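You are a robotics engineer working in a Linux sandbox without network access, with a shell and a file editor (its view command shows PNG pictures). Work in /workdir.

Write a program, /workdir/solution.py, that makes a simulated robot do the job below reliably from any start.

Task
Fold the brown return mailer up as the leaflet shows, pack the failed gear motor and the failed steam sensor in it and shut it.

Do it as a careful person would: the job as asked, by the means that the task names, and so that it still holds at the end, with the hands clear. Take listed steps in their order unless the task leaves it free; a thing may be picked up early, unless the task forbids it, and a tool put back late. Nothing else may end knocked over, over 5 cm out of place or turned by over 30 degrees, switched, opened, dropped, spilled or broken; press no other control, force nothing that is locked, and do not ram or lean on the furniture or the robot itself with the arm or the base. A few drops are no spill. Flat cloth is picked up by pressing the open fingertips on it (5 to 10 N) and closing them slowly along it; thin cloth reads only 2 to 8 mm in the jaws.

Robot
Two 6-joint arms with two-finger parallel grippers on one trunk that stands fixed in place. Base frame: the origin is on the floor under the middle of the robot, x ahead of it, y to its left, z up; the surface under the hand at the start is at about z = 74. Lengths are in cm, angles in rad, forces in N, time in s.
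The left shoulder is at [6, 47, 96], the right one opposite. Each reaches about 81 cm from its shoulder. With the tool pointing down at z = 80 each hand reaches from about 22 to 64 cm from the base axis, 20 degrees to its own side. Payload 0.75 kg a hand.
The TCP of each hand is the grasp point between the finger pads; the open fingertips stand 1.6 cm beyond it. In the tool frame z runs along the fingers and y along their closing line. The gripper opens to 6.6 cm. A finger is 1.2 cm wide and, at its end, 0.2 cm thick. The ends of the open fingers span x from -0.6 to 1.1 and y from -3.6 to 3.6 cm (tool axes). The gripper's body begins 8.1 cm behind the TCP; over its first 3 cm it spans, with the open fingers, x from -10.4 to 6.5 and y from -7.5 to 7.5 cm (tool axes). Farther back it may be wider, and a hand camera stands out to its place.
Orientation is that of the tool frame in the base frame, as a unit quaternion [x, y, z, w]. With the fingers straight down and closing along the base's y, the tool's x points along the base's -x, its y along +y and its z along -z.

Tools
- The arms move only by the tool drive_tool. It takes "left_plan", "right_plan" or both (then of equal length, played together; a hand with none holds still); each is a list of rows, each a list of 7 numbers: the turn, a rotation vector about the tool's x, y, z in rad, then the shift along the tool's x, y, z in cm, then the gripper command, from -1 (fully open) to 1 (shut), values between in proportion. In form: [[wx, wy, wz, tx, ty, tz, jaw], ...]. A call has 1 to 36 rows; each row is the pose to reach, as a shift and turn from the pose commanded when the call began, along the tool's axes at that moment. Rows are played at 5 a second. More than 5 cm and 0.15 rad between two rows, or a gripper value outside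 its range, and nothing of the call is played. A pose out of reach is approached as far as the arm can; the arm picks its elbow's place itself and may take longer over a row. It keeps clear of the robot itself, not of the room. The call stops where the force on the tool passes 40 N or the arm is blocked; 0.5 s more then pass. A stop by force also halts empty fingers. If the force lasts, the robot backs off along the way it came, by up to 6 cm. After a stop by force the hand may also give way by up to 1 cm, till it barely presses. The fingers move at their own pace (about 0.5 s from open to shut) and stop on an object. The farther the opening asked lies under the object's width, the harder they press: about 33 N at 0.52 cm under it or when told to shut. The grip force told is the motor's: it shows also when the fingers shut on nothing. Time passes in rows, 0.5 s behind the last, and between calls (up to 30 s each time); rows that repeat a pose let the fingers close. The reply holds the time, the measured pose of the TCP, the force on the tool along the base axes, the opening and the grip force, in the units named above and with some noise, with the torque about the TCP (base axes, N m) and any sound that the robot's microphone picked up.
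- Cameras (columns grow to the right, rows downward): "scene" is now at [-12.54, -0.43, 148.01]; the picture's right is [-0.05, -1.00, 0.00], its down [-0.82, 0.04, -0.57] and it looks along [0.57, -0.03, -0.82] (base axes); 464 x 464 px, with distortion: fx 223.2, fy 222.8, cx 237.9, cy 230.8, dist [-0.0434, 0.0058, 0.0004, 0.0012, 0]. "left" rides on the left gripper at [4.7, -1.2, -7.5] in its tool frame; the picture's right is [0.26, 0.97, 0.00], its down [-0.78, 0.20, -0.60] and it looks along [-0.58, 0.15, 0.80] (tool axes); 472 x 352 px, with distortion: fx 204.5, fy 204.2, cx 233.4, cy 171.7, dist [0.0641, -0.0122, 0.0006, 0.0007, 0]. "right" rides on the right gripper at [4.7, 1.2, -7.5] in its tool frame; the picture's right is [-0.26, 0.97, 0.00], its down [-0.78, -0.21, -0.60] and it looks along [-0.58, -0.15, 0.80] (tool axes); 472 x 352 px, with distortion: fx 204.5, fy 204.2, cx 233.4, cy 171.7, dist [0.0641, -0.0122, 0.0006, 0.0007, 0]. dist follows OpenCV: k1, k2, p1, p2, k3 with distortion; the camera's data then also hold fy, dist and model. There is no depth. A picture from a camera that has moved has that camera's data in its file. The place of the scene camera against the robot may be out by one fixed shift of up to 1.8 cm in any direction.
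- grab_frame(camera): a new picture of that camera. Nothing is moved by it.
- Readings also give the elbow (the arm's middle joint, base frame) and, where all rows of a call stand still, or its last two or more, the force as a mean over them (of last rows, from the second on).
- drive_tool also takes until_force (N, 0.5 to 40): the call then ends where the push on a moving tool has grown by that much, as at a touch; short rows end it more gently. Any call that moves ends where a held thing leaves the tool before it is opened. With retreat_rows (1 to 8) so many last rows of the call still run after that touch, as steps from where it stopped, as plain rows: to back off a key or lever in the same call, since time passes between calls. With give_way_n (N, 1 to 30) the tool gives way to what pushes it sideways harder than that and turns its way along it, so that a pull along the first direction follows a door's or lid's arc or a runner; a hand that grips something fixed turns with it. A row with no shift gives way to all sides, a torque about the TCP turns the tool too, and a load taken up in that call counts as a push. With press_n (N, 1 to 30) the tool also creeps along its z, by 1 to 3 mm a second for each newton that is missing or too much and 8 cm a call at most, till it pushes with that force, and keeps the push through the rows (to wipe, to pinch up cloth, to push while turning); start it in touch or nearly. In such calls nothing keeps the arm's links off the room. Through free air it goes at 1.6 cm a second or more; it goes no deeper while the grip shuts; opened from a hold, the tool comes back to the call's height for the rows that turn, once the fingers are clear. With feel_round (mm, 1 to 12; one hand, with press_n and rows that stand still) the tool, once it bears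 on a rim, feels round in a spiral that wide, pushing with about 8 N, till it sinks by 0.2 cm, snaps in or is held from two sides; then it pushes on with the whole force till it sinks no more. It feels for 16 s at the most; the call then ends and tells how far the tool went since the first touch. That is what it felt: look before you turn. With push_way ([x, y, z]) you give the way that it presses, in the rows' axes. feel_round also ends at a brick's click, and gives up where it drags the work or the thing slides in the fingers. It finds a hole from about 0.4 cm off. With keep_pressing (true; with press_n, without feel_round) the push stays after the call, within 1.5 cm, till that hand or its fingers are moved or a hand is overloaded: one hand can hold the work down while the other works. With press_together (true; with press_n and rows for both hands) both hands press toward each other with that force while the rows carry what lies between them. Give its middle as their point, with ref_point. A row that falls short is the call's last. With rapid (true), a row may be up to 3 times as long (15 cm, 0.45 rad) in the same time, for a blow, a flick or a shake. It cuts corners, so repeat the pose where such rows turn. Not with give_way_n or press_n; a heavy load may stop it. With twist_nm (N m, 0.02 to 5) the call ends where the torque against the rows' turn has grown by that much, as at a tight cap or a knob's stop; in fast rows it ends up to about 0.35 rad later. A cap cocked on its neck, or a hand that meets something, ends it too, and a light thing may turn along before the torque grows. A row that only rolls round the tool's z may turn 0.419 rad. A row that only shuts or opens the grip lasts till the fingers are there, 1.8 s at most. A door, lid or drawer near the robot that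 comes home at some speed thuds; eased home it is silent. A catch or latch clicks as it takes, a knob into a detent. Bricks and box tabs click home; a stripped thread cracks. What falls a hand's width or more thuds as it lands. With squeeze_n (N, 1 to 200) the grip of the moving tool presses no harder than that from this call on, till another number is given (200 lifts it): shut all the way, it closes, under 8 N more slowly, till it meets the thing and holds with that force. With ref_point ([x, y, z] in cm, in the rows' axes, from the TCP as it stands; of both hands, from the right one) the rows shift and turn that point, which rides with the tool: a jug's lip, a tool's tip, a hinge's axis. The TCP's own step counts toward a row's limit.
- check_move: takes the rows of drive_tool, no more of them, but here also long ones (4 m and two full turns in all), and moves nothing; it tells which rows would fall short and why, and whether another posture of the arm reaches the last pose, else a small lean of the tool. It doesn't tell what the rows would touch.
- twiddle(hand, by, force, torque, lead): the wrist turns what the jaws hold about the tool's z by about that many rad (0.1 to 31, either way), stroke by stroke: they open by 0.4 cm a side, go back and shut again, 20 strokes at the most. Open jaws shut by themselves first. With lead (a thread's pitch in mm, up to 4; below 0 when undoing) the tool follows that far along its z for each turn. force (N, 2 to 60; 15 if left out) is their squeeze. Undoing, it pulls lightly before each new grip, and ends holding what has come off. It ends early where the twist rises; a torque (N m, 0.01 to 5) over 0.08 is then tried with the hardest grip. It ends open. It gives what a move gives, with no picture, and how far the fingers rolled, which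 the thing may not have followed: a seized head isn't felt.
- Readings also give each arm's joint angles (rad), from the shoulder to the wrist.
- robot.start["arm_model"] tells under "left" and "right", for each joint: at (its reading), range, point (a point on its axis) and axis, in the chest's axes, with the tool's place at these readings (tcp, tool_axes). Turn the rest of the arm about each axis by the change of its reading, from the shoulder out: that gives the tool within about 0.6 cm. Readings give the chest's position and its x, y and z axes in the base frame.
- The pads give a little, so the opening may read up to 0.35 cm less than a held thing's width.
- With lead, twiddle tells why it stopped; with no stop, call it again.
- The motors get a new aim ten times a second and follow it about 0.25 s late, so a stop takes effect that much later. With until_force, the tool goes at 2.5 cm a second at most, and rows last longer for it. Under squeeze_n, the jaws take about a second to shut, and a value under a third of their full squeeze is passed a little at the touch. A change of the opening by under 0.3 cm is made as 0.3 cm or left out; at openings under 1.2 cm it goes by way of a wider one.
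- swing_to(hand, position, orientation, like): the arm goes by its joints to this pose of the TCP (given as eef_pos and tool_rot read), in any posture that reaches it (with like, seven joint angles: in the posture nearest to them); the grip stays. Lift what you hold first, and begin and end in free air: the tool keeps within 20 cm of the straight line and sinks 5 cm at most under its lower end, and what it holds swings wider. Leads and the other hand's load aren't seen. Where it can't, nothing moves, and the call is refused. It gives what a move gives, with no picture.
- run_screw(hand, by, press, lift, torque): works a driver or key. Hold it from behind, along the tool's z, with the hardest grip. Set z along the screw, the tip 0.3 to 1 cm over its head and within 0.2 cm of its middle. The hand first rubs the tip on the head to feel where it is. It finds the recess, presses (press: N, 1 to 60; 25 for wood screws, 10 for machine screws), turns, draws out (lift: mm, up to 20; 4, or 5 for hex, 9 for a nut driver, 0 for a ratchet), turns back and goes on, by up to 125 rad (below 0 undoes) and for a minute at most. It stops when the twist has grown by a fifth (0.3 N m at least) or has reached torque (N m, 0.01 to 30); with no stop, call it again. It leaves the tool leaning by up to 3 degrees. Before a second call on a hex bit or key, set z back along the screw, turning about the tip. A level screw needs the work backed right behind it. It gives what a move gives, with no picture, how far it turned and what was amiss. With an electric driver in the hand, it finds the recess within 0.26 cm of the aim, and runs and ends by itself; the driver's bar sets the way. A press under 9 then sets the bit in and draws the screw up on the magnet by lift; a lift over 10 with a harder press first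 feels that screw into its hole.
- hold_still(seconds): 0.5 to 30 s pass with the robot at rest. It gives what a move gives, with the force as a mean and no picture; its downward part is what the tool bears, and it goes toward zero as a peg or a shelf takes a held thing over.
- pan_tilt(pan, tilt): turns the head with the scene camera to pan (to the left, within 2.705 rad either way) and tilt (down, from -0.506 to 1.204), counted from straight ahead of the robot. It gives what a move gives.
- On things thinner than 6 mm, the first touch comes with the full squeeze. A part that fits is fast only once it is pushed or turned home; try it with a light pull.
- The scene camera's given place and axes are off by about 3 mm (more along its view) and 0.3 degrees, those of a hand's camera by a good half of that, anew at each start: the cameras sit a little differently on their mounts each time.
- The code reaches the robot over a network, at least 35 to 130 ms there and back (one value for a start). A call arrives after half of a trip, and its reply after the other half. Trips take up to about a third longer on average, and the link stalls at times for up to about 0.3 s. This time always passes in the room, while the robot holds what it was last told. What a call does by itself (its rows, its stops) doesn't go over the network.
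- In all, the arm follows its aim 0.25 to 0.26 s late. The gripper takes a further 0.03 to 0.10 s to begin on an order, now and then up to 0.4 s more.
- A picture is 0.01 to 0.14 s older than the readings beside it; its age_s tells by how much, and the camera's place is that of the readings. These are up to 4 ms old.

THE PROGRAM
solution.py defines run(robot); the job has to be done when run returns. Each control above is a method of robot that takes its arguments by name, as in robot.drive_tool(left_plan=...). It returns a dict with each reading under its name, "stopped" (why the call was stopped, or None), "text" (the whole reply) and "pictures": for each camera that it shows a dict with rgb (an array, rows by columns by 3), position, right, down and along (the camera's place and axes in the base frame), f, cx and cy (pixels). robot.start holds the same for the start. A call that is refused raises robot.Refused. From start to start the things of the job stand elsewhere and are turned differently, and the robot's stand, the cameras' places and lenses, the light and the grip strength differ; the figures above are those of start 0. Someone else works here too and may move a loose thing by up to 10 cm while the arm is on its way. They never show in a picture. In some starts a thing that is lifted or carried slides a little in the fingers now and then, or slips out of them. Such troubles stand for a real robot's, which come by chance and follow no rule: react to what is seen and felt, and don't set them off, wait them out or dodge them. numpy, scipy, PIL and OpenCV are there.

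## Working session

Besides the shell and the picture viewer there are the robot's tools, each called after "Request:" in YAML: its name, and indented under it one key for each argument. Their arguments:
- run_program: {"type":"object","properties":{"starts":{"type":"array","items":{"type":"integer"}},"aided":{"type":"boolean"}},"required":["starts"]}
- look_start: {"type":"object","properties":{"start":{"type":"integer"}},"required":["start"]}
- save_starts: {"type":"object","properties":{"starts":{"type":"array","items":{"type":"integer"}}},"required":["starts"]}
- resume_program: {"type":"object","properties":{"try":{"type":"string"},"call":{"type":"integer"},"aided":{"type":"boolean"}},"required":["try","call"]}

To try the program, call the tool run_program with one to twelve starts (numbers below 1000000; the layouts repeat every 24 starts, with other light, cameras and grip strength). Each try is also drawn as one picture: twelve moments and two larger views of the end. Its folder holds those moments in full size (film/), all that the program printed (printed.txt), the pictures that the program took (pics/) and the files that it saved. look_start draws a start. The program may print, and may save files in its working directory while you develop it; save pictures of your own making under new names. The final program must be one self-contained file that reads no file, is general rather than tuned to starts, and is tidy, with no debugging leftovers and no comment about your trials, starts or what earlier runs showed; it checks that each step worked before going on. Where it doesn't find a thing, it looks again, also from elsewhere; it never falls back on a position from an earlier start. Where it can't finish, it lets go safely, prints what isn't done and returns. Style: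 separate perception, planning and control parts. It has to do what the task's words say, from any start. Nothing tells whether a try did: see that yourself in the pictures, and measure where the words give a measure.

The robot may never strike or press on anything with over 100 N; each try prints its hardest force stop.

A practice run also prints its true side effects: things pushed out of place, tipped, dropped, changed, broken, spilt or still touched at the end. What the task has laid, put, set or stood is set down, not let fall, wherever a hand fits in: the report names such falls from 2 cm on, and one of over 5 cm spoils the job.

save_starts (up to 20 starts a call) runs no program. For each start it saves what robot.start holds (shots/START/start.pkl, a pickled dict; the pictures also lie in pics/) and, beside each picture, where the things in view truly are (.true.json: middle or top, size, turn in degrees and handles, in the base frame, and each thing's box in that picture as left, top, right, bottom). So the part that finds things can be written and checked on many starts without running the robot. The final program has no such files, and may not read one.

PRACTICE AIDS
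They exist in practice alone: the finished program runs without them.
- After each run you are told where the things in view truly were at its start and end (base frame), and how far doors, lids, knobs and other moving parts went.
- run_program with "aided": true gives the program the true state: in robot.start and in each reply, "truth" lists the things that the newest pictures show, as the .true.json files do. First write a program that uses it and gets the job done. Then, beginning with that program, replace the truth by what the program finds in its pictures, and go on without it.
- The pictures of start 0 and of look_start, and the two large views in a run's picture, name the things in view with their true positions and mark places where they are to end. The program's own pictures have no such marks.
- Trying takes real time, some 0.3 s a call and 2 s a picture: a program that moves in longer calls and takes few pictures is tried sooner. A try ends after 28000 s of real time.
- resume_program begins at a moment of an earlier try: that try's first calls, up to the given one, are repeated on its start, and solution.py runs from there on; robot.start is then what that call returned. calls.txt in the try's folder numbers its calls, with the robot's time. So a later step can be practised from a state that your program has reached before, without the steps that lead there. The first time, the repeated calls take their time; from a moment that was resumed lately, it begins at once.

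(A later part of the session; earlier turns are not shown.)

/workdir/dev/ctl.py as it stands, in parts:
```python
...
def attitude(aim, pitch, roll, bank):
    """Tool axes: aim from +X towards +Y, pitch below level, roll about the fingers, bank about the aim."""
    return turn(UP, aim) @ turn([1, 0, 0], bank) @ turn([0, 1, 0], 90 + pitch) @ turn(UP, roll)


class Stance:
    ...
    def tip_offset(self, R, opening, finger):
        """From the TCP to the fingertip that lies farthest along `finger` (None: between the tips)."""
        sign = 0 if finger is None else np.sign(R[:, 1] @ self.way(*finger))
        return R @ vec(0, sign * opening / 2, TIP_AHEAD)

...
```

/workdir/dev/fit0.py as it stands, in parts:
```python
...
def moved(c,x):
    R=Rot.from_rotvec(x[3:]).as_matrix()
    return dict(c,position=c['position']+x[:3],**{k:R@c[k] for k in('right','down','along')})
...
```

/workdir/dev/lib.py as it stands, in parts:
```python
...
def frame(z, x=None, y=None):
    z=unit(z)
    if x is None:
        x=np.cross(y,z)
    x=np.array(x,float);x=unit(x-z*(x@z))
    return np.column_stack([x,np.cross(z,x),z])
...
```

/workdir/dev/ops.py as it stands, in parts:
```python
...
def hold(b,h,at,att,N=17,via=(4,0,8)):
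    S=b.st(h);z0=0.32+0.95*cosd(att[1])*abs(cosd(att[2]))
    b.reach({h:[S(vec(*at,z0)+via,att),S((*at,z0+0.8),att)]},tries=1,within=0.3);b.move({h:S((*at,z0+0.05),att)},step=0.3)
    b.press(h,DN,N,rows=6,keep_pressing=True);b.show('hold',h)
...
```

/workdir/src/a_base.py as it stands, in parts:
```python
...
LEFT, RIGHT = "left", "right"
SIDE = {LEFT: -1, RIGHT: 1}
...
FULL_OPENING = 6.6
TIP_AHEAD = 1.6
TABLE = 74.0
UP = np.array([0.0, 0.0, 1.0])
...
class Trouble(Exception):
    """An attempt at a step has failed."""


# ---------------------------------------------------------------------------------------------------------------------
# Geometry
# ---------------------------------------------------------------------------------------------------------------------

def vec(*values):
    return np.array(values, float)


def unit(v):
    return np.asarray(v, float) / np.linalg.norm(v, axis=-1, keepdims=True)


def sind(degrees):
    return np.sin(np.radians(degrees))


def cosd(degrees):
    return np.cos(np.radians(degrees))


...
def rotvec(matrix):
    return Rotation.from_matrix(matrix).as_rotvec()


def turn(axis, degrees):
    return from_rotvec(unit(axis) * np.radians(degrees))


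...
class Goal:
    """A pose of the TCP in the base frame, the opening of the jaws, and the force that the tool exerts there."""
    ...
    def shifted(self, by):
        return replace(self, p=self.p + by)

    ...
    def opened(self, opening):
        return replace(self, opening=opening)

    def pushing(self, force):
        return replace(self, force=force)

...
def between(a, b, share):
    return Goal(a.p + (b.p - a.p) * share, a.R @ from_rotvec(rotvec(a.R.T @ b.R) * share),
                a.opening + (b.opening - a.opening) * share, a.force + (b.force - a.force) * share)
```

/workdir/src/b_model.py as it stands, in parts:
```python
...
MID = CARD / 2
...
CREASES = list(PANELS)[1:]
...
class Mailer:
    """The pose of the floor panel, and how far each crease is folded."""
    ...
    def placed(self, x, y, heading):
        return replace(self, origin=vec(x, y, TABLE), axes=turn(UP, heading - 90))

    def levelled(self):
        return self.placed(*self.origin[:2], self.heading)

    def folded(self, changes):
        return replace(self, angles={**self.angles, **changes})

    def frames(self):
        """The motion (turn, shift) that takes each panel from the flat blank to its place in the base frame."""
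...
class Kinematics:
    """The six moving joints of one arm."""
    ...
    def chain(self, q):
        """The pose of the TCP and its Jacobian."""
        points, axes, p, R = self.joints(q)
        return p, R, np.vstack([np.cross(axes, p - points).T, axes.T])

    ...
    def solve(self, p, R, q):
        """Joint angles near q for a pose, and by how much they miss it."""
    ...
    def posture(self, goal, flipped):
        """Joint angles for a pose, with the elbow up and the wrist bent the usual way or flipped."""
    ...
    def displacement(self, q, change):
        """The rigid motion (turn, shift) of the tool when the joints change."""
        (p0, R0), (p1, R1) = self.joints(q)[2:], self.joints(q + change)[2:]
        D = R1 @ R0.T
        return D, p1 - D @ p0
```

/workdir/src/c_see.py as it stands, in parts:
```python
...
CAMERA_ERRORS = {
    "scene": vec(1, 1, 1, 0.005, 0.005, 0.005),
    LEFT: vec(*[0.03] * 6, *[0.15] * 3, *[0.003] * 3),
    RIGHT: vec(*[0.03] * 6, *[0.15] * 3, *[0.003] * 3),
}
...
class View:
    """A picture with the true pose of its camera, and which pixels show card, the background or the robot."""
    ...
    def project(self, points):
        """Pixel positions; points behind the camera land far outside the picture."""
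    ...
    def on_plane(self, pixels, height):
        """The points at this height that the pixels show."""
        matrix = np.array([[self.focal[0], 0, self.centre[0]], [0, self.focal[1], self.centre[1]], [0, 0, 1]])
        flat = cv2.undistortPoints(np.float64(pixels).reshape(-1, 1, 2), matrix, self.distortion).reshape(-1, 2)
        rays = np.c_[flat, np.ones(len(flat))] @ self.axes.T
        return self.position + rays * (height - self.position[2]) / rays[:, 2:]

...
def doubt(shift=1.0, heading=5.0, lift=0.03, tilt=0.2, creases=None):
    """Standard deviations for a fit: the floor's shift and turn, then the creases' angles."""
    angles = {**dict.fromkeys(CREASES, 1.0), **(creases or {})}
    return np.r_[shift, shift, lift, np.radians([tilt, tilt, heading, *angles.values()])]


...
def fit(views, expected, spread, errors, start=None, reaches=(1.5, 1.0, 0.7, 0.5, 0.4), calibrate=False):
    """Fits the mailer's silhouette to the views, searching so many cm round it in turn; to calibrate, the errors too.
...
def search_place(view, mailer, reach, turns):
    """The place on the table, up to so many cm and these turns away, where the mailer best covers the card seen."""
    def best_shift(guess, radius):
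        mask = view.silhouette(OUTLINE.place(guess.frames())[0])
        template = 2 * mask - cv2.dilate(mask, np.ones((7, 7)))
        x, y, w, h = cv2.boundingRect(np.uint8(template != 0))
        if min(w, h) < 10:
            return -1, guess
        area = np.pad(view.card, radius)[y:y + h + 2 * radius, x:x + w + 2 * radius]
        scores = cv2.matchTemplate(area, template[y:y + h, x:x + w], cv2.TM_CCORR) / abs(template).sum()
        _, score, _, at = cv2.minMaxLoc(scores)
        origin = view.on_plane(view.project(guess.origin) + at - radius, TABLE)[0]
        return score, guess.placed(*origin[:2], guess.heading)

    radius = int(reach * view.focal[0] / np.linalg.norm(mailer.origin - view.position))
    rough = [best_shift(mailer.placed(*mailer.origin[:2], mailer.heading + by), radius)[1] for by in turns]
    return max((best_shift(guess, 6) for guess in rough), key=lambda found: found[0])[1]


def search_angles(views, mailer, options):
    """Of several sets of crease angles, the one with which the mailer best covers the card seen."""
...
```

```bash
cd /workdir/src
python - <<'E'
s=open('b_model.py').read()
s=s.replace('''    def levelled(self):''','''    def moved(self, shift, degrees=0.0):
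        return replace(self, origin=self.origin + shift, axes=turn(UP, degrees) @ self.axes)

    def levelled(self):''')
open('b_model.py','w').write(s)
s=open('c_see.py').read()
s=s.replace('''        origin = view.on_plane(view.project(guess.origin) + at - radius, TABLE)[0]
        return score, guess.placed(*origin[:2], guess.heading)
''','''        origin = view.on_plane(view.project(guess.origin) + at - radius, guess.origin[2])[0]
        return score, replace(guess, origin=origin)
''').replace('''best_shift(mailer.placed(*mailer.origin[:2], mailer.heading + by), radius)[1]''','''best_shift(mailer.moved(0, by), radius)[1]''')
s+='''

class Eyes:
    """Takes pictures and keeps track of the mailer and the parts."""
    AGREEMENT = 0.6

    def __init__(self, hands):
        self.hands = hands
        self.errors = {camera: np.zeros(len(spread)) for camera, spread in CAMERA_ERRORS.items()}
        self.mailer = Mailer(vec(0, 0, 0), np.eye(3)).placed(42, 0, 0)
        self.usual = dict(self.mailer.angles)
        self.scene = None

    def view(self, camera):
        picture = self.hands.call("grab_frame", camera=camera)["pictures"][camera]
        view = View(camera, picture, self.hands.arms, self.errors)
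        if camera == "scene":
            self.scene = view
        return view

    def expect(self, angles):
        """Notes the angles at which creases are expected from now on."""
        self.usual.update(angles)
        self.mailer = self.mailer.folded(angles)

    def find_blank(self):
        view = self.view("scene")
        guess = search_place(view, self.mailer, 24, range(-180, 180, 6))
        blank, agreement, _ = fit([view], guess, doubt(3, 10, creases=dict.fromkeys(CREASES, 0.1)), self.errors)
        require(agreement > self.AGREEMENT, "the flat mailer is not to be seen")
        self.mailer = blank.levelled().folded(self.usual)

    def calibrate(self, views):
        """Finds the arms' and cameras' fixed errors from many views of the flat blank."""
        spread = doubt(3, 10, 0.01, 0.01, dict.fromkeys(CREASES, 0.01))
        errors = dict(self.errors)
        blank, agreement, _ = fit(views, self.mailer, spread, errors, calibrate=True,
                                  reaches=(3, 3, 2.5, 2, 1.5, 1, 0.7, 0.5, 0.4, 0.3))
        require(agreement > self.AGREEMENT, "the views of the flat mailer do not agree")
        self.mailer, self.errors = blank.levelled().folded(self.usual), errors
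        for name, arm in self.hands.arms.items():
            arm.offset = errors[name][:6]
            arm.rebase()

    def look(self, cameras, unknown=(), aloft=False):
        """Measures the mailer. Unknown lists sets of crease angles to try where the usual ones may not hold."""
        views = [self.view(camera) for camera in ("scene", *cameras)]
        creases = {name: 2 if angle == 0 else 5 for name, angle in self.usual.items()}
        creases.update({name: 25 for angles in unknown for name in angles})
        spread = doubt(3, 10, *((0.8, 4) if aloft else (0.1, 1)), creases)
        base = (self.mailer if aloft else self.mailer.levelled()).folded(self.usual)
        best = (0, None)
        for reach, turns in ((0, ()), (4, range(-12, 13, 4)), (15, range(-48, 49, 4))):
            guess = search_place(views[0], base, reach, turns) if reach else base
            if unknown:
                guess = fit(views, guess, spread, self.errors, reaches=(1.5, 1.0))[0].folded(self.usual)
                guess = search_angles(views, guess, unknown)
            mailer, agreement, _ = fit(views, guess, spread, self.errors)
            best = max(best, (agreement, mailer), key=lambda found: found[0])
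            if agreement > 0.8:
                break
        require(best[0] > self.AGREEMENT, "the mailer does not look as it should")
        self.mailer = best[1]
        return self.mailer
'''
open('c_see.py','w').write(s)
s=open('a_base.py').read()
s=s.replace('''    """An attempt at a step has failed."""
''','''    """An attempt at a step has failed."""


def require(condition, trouble):
    if not condition:
        raise Trouble(trouble)
''')
open('a_base.py','w').write(s)
E
cat > e_ctl.py <<'E'
from d_plan import *  #dev


# ---------------------------------------------------------------------------------------------------------------------
# Control
# ---------------------------------------------------------------------------------------------------------------------

class Stopped(Trouble):
    """The robot has cut a move short."""


class Arm:
    """One arm: its readings, its calibration, and what it was last told."""
    FRICTION_LAG = vec(1.5, 11, 7.5, 2, 4, 1) * 1e-3
    STIFFNESS = vec(60, 240, 210, 30, 100, 15) * 100

    def __init__(self, name, start):
        self.name = name
        self.kin = Kinematics(start["arm_model"][name], np.round(start["chest position"], 1))
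        self.offset = np.zeros(6)
        self.read(start)
        self.opening = self.width
        self.lag = np.zeros(6)
        self.rebase()

    def read(self, reply):
        self.q = np.array(reply[self.name + "_joint angles"])[Kinematics.JOINTS]
        self.read_p = np.array(reply[self.name + "_eef_pos"])
        self.read_R = Rotation.from_quat(reply[self.name + "_tool_rot"]).as_matrix()
        self.width = reply[self.name + "_gripper_width"]

    def pose(self):
        """Where the tool truly is."""
        D, t = self.kin.displacement(self.q, self.offset)
        return Goal(D @ self.read_p + t, D @ self.read_R, self.opening)

    def rebase(self):
        """Take the present pose as the commanded one; any load on the tool stays."""
        D, t = self.kin.displacement(self.q, self.lag)
        self.command = (D @ self.read_p + t, D @ self.read_R)
        self.goal = self.pose()
        self.goal_q = self.q + self.offset

    def command_for(self, goal):
        """The pose to command so that the tool truly comes to rest at the goal."""
        q, miss = self.kin.solve(goal.p, goal.R, self.goal_q)
        require(miss < 0.5, f"the {self.name} hand cannot reach {goal.p.round(1)}")
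        self.lag = np.clip(self.lag + 3 * (q - self.goal_q), -self.FRICTION_LAG, self.FRICTION_LAG)
        self.goal, self.goal_q = goal, q
        give = self.kin.chain(q)[2][:3].T @ goal.force / self.STIFFNESS
        D, t = self.kin.displacement(q, self.lag + give - self.offset)
        return D @ goal.p + t, D @ goal.R


def jaw_command(opening):
    return float(np.clip(1 - 2 * opening / FULL_OPENING, -1, 1))


def as_lists(paths):
    return {name: [path] if isinstance(path, Goal) else list(path) for name, path in paths.items()}


class Hands:
    """Moves the two tools through true poses."""

    def __init__(self, robot):
        self.robot = robot
        self.arms = {name: Arm(name, robot.start) for name in SIDE}
        self.clicks = 0

    def __getitem__(self, name):
        return self.arms[name]

    def call(self, tool, **arguments):
        try:
            reply = getattr(self.robot, tool)(**arguments)
        except self.robot.Refused as refusal:
            for arm in self.arms.values():
                arm.rebase()
            raise Trouble(f"the robot refused {tool}: {refusal}") from refusal
        self.clicks += "click" in reply["text"]
        for arm in self.arms.values():
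            if arm.name + "_eef_pos" in reply:
                arm.read(reply)
            if reply.get("stopped") or any(key.startswith(arm.name + " hand out of reach") for key in reply):
                arm.lag = np.zeros(6)
                arm.rebase()
        if reply.get("stopped"):
            raise Stopped(reply["stopped"])
        return reply

    def rows(self, paths, step):
        """The poses to command, row by row, for lists of goals that are played together."""
        rows = {name: [] for name in paths}
        for i in range(max(map(len, paths.values()))):
            legs = {name: (self[name].goal, path[min(i, len(path) - 1)]) for name, path in paths.items()}
            count = int(max(max(np.linalg.norm(b.p - a.p) / step, np.linalg.norm(rotvec(a.R.T @ b.R)) / 0.11,
                                np.linalg.norm(b.force - a.force) / 8) for a, b in legs.values())) + 1
            for name, (a, b) in legs.items():
                goals = [between(a, b, k / count) for k in range(1, count + 1)]
                rows[name] += [(*self[name].command_for(goal), goal.opening) for goal in goals]
        return rows

    def move(self, paths, step=3.0, **options):
        """Plays goals, one or a list for each hand, in rows of at most so many cm."""
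        paths = as_lists(paths)
        try:
            rows = self.rows(paths, step)
        except Trouble:
            for name in paths:
                self[name].rebase()
            raise
        for first in range(0, max(map(len, rows.values())), 36):
            plans = {}
            for name in paths:
                arm, part = self[name], rows[name][first:first + 36]
                p0, R0 = arm.command
                plans[name + "_plan"] = [[*map(float, rotvec(R0.T @ R)), *map(float, R0.T @ (p - p0)),
                                          jaw_command(opening)] for p, R, opening in part]
                arm.command, arm.opening = part[-1][:2], part[-1][2]
            self.call("drive_tool", **plans, **options)

    def reach(self, paths, step=3.0, within=0.15, corrections=1):
        """Like move, but corrects until the tools are measured to be at the last goals."""
        paths = as_lists(paths)
        for _ in range(1 + corrections):
            for name in paths:
                self[name].rebase()
            self.move(paths, step)
            paths = {name: path[-1:] for name, path in paths.items() if self.miss(name, path[-1]) > within}
            if not paths:
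                break

    def miss(self, name, goal):
        pose = self[name].pose()
        return max(np.linalg.norm(pose.p - goal.p), 4 * np.linalg.norm(rotvec(pose.R.T @ goal.R)))

    def press(self, name, way, newtons, rows=8, shift=(0, 0, 0), path=None, **options):
        """Pushes along a direction with a force, and meanwhile shifts or moves as a path does from its start."""
        arm = self[name]
        here, q = arm.pose(), arm.q
        path = path or [here.shifted(np.asarray(shift) * k / rows) for k in range(rows + 1)]
        plan = [[*map(float, rotvec(here.R.T @ goal.R @ path[0].R.T @ here.R)),
                 *map(float, here.R.T @ (goal.p - path[0].p)), jaw_command(goal.opening)] for goal in path[1:]]
        arm.opening = path[-1].opening
        self.call("drive_tool", **{name + "_plan": plan}, push_way=list(map(float, here.R.T @ unit(way))),
                  press_n=newtons, **options)
        arm.lag = np.clip(arm.lag + 3 * (arm.q - q), -arm.FRICTION_LAG, arm.FRICTION_LAG)
        arm.rebase()

    def swing(self, name, goal, flipped=False):
        """Goes to a pose by the joints, with the wrist bent the usual way or flipped."""
        arm = self[name]
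        q = arm.kin.posture(goal, flipped)
        D, t = arm.kin.displacement(q, -arm.offset)
        self.call("swing_to", hand=name, position=list(map(float, D @ goal.p + t)),
                  orientation=list(map(float, Rotation.from_matrix(D @ goal.R).as_quat())),
                  like=list(map(float, np.insert(q - arm.offset, 2, 0))))
        arm.lag = np.zeros(6)
        arm.rebase()

    def wait(self, seconds):
        self.call("hold_still", seconds=seconds)
E
cat > d_plan.py <<'E'
from c_see import *  #dev


# ---------------------------------------------------------------------------------------------------------------------
# Planning. Poses are given in the frame of a panel, with X mirrored for the left hand so that it points to that hand.
# ---------------------------------------------------------------------------------------------------------------------

FORE, AFT, INWARD = (0, -1, 0), (0, 1, 0), (-1, 0, 0)


def attitude(aim, pitch, roll, bank):
    """Tool axes: aim from +X towards +Y, pitch below level, roll about the fingers, bank about the aim."""
    return turn(UP, aim) @ turn([1, 0, 0], bank) @ turn([0, 1, 0], 90 + pitch) @ turn(UP, roll)


class Stance:
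    """Poses of one hand on a panel. Aim 0 points across to the other arm's side, aim 90 towards the lid."""

    def __init__(self, hand, mailer, panel="floor"):
        self.hand = hand
        self.axes, self.origin = mailer.frames()[panel]
        self.mirror = vec(SIDE[hand], 1, 1)

    def way(self, *v):
        return self.axes @ (self.mirror * v)

    def orientation(self, aim, pitch, roll=0, bank=0):
        if self.hand == RIGHT:
            aim, roll, bank = 180 - aim, -roll, -bank
        return self.axes @ attitude(aim, pitch, roll, bank)

    def tip_offset(self, R, opening, finger):
        """From the TCP to the fingertip that lies farthest along `finger` (None: between the tips)."""
        sign = 0 if finger is None else np.sign(R[:, 1] @ self.way(*finger))
        return R @ vec(0, sign * opening / 2, TIP_AHEAD)

    def __call__(self, tip, pose, opening=0.0, finger=None):
        R = self.orientation(*pose)
        return Goal(self.origin + self.way(*tip) - self.tip_offset(R, opening, finger), R, opening)

    def local(self, point):
        return self.mirror * (self.axes.T @ (point - self.origin))

    def tip(self, arm, finger=None):
        pose = arm.pose()
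        return self.local(pose.p + self.tip_offset(pose.R, arm.width, finger))


@dataclass(frozen=True)
class Pinch:
    """A grip on a panel by its faces: the fingertips' place on the flat blank, and the fingers' slope to its X."""
    hand: str
    panel: str
    x: float
    y: float
    slope: float

    def goal(self, mailer, opening=0.0):
        pose = (0, self.slope, 0, -90 * np.sign(self.y))
        return Stance(self.hand, mailer, self.panel)((self.x, self.y, MID), pose, opening)

    def as_taken(self, mailer, arm):
        x, y, _ = Stance(self.hand, mailer, self.panel).tip(arm)
        return replace(self, x=x, y=y)


def front_pinch(hand):
    return Pinch(hand, "front", 2.2, -8.8, 55)


def lid_pinch(hand):
    return Pinch(hand, "lid", 5.6, 11.58, 30)


# Places (x, y, heading) on the table where the arms have room for each kind of work.
FRONT_WALL_PLACE = (34, 0, -22)
BACK_WALL_PLACE = (35, 1, 18)
SIDE_PLACE = {LEFT: (39, 0, -12), RIGHT: (39, 0, 12)}
LID_PLACE = (36, 0, 0)

SURVEY = [((15, 0, 16), (0, 85, 0)), ((15, 8, 14), (-15, 75, 0)), ((15, -4, 10), (5, 80, 20)),
          ((18, 0, 7), (0, 80, 70)), ((16, 2, 8), (-15, 60, 0)), ((20, 0, 10), (0, 55, -45)),
          ((14, 6, 9), (-25, 35, -30))]


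def lookout(hand, mailer):
    """Where a free hand waits, clear of the mailer and with its camera on it."""
    return Stance(hand, mailer.levelled())((18, 0, 18), (0, 62), FULL_OPENING)


def propped(mailer, lift):
    """The mailer with its front crease lifted and the far end of the blank on the table."""
    level = mailer.levelled()
    tilt, crease = turn(level.axes[:, 0], -np.degrees(lift / 30.2)), level.axes @ vec(0, -4.9, 0)
    return replace(level, origin=level.origin + crease - tilt @ crease + lift * UP, axes=tilt @ level.axes)


def ear_bend(wall):
    """How far the back ear is bent while it leads its wall, so that the hand stays off the table and within reach."""
    return np.interp(wall, (0, 20, 45, 90, 143), (50, 46, 34, 5, -22))


def arc(start, end, step=4.0):
    return np.linspace(start, end, int(abs(end - start) / step) + 2)[1:]


@dataclass(frozen=True)
class Sweep:
    """Folds a side flap over onto its panel: one finger pushes it round, and then the jaws squeeze the two together."""
    panel: str
    crease: float
    y: float
    slope: float
    openings: tuple
    degrees_per_newton: float
    depth: float

    def pushing_pose(self, stance, angle, gap, opening):
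        tip = (self.crease + 3 * cosd(angle) + gap * sind(angle), self.y, MID + 3 * sind(angle) - gap * cosd(angle))
        return stance(tip, (0, self.slope, 0, -90 * np.sign(self.y)), opening, UP)

    def approach(self, stance):
        behind = self.pushing_pose(stance, 0, 2.0, self.openings[0])
        return [behind.shifted(stance.way(5.5, 3.5 * np.sign(self.y), -0.4)), behind]

    def stroke(self, stance):
        return [self.pushing_pose(stance, angle, np.interp(angle, (0, 40), (0.9, 0.25)),
                                  np.interp(angle, (95, 125), self.openings))
                .pushing((0.5 + angle / self.degrees_per_newton) * stance.way(-sind(angle), 0, cosd(angle)))
                for angle in np.linspace(10, 125, 12)]

    def round_both(self, stance, opening):
        tip = (self.crease - self.depth, self.y, MID + opening / 2 - 0.18)
        return stance(tip, (0, self.slope, 0, -90 * np.sign(self.y)), opening)

    def squeeze(self, stance):
        return [self.round_both(stance, 2.2), self.round_both(stance, 1.3), self.round_both(stance, 0.8).opened(0)]

    def leave(self, stance):
        wide = self.round_both(stance, 5.0)
        up = np.sign(self.y)
        return [self.round_both(stance, 2.0), self.round_both(stance, 4.2),
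                *(wide.shifted(stance.way(out, up * out * self.slope / 35, 0)) for out in (2.5, 8))]


EAR_SWEEPS = {"front": Sweep("front", 8, -8.3, 31, (4.2, 3.3), 50, 2.25),
              "back": Sweep("back", 8, 8.3, 31, (4.2, 3.3), 50, 2.25)}
WING_SWEEP = Sweep("lid", 7.2, 16, 14, (6.6, 4.5), 35, 2.7)


def scraper(stance, x, z, pitch=40):
    """The shut fingers at a point of the side wall's cross-section."""
    return stance((x, -1, z), (0, pitch, -90))


def span(stance, upper, lower, bank=0):
    """The two fingertips at two points (X, Z) of the side wall's cross-section."""
    across, middle = vec(*lower) - upper, (vec(*lower) + upper) / 2
    pitch = np.degrees(np.arctan2(across[0], -across[1]))
    return stance((middle[0], -1.1, middle[1]), (0, pitch, -90, bank), np.linalg.norm(across))


def rolling_path(stance):
    """One finger keeps the outer wall upright while the other takes the inner wall over the top and down."""
    return [span(stance, *pose).pushing(stance.way(-2, 0, 0)) for pose in [
        ((6.3, 9), (10.3, 4.3)), ((4.4, 8), (8.5, 3.2)), ((4.1, 6), (8.5, 3.2), 7), ((4.3, 4.2), (8.5, 3), 15),
        ((5, 3.2), (8.5, 3), 19), ((6.2, 3), (8.5, 3), 19), ((6.9, 3), (8.5, 3), 19)]]


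def packing_pose(hand, frame, x, y, z, opening):
    """The fingers close along X; the hand leans away from the lid."""
    return Stance(hand, frame)((x, y, z), (90, 76, 180), opening)


def flap_point(hand, mailer, lid, flap, along, gap):
    """A point so far along the tuck flap and off its outer face, in the floor's frame."""
    R, t = mailer.folded({"lid": lid, "flap": flap}).frames()["flap"]
    return Stance(hand, mailer).local(R @ vec(0, 20.18 + along, MID - gap) + t)


def flap_push(hand, mailer, angle, gap):
    """The front finger behind the tuck flap, which stands at this angle; the lid gives a little on the way."""
    lid, along = np.interp(angle, (0, 15, 70, 110), (0, 6, 6, 2)), np.interp(angle, (50, 120), (3.9, 3.2))
    tip = flap_point(hand, mailer, lid, angle, along, gap)
    return Stance(hand, mailer)(tip, (0, 60, 0, -4), np.interp(angle, (90, 120), (6.6, 4.4)), FORE)


def straddle(hand, mailer, lid, flap):
    """One fingertip on the tuck flap and the other on the back of the lid."""
    bank = min(32, lid - (180 - flap) / 2 + 12)
    stance, front = Stance(hand, mailer), flap_point(hand, mailer, lid, flap, 3.2, 0.15)
    R, t = mailer.folded({"lid": lid}).frames()["lid"]
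    normal, across = stance.axes.T @ R[:, 2], vec(0, cosd(bank), sind(bank))
    opening = (stance.local(t) - front) @ normal / (across @ normal)
    return stance(front + across * opening / 2, (0, 60, 0, bank), opening)
E
```

```text
(no output)
```

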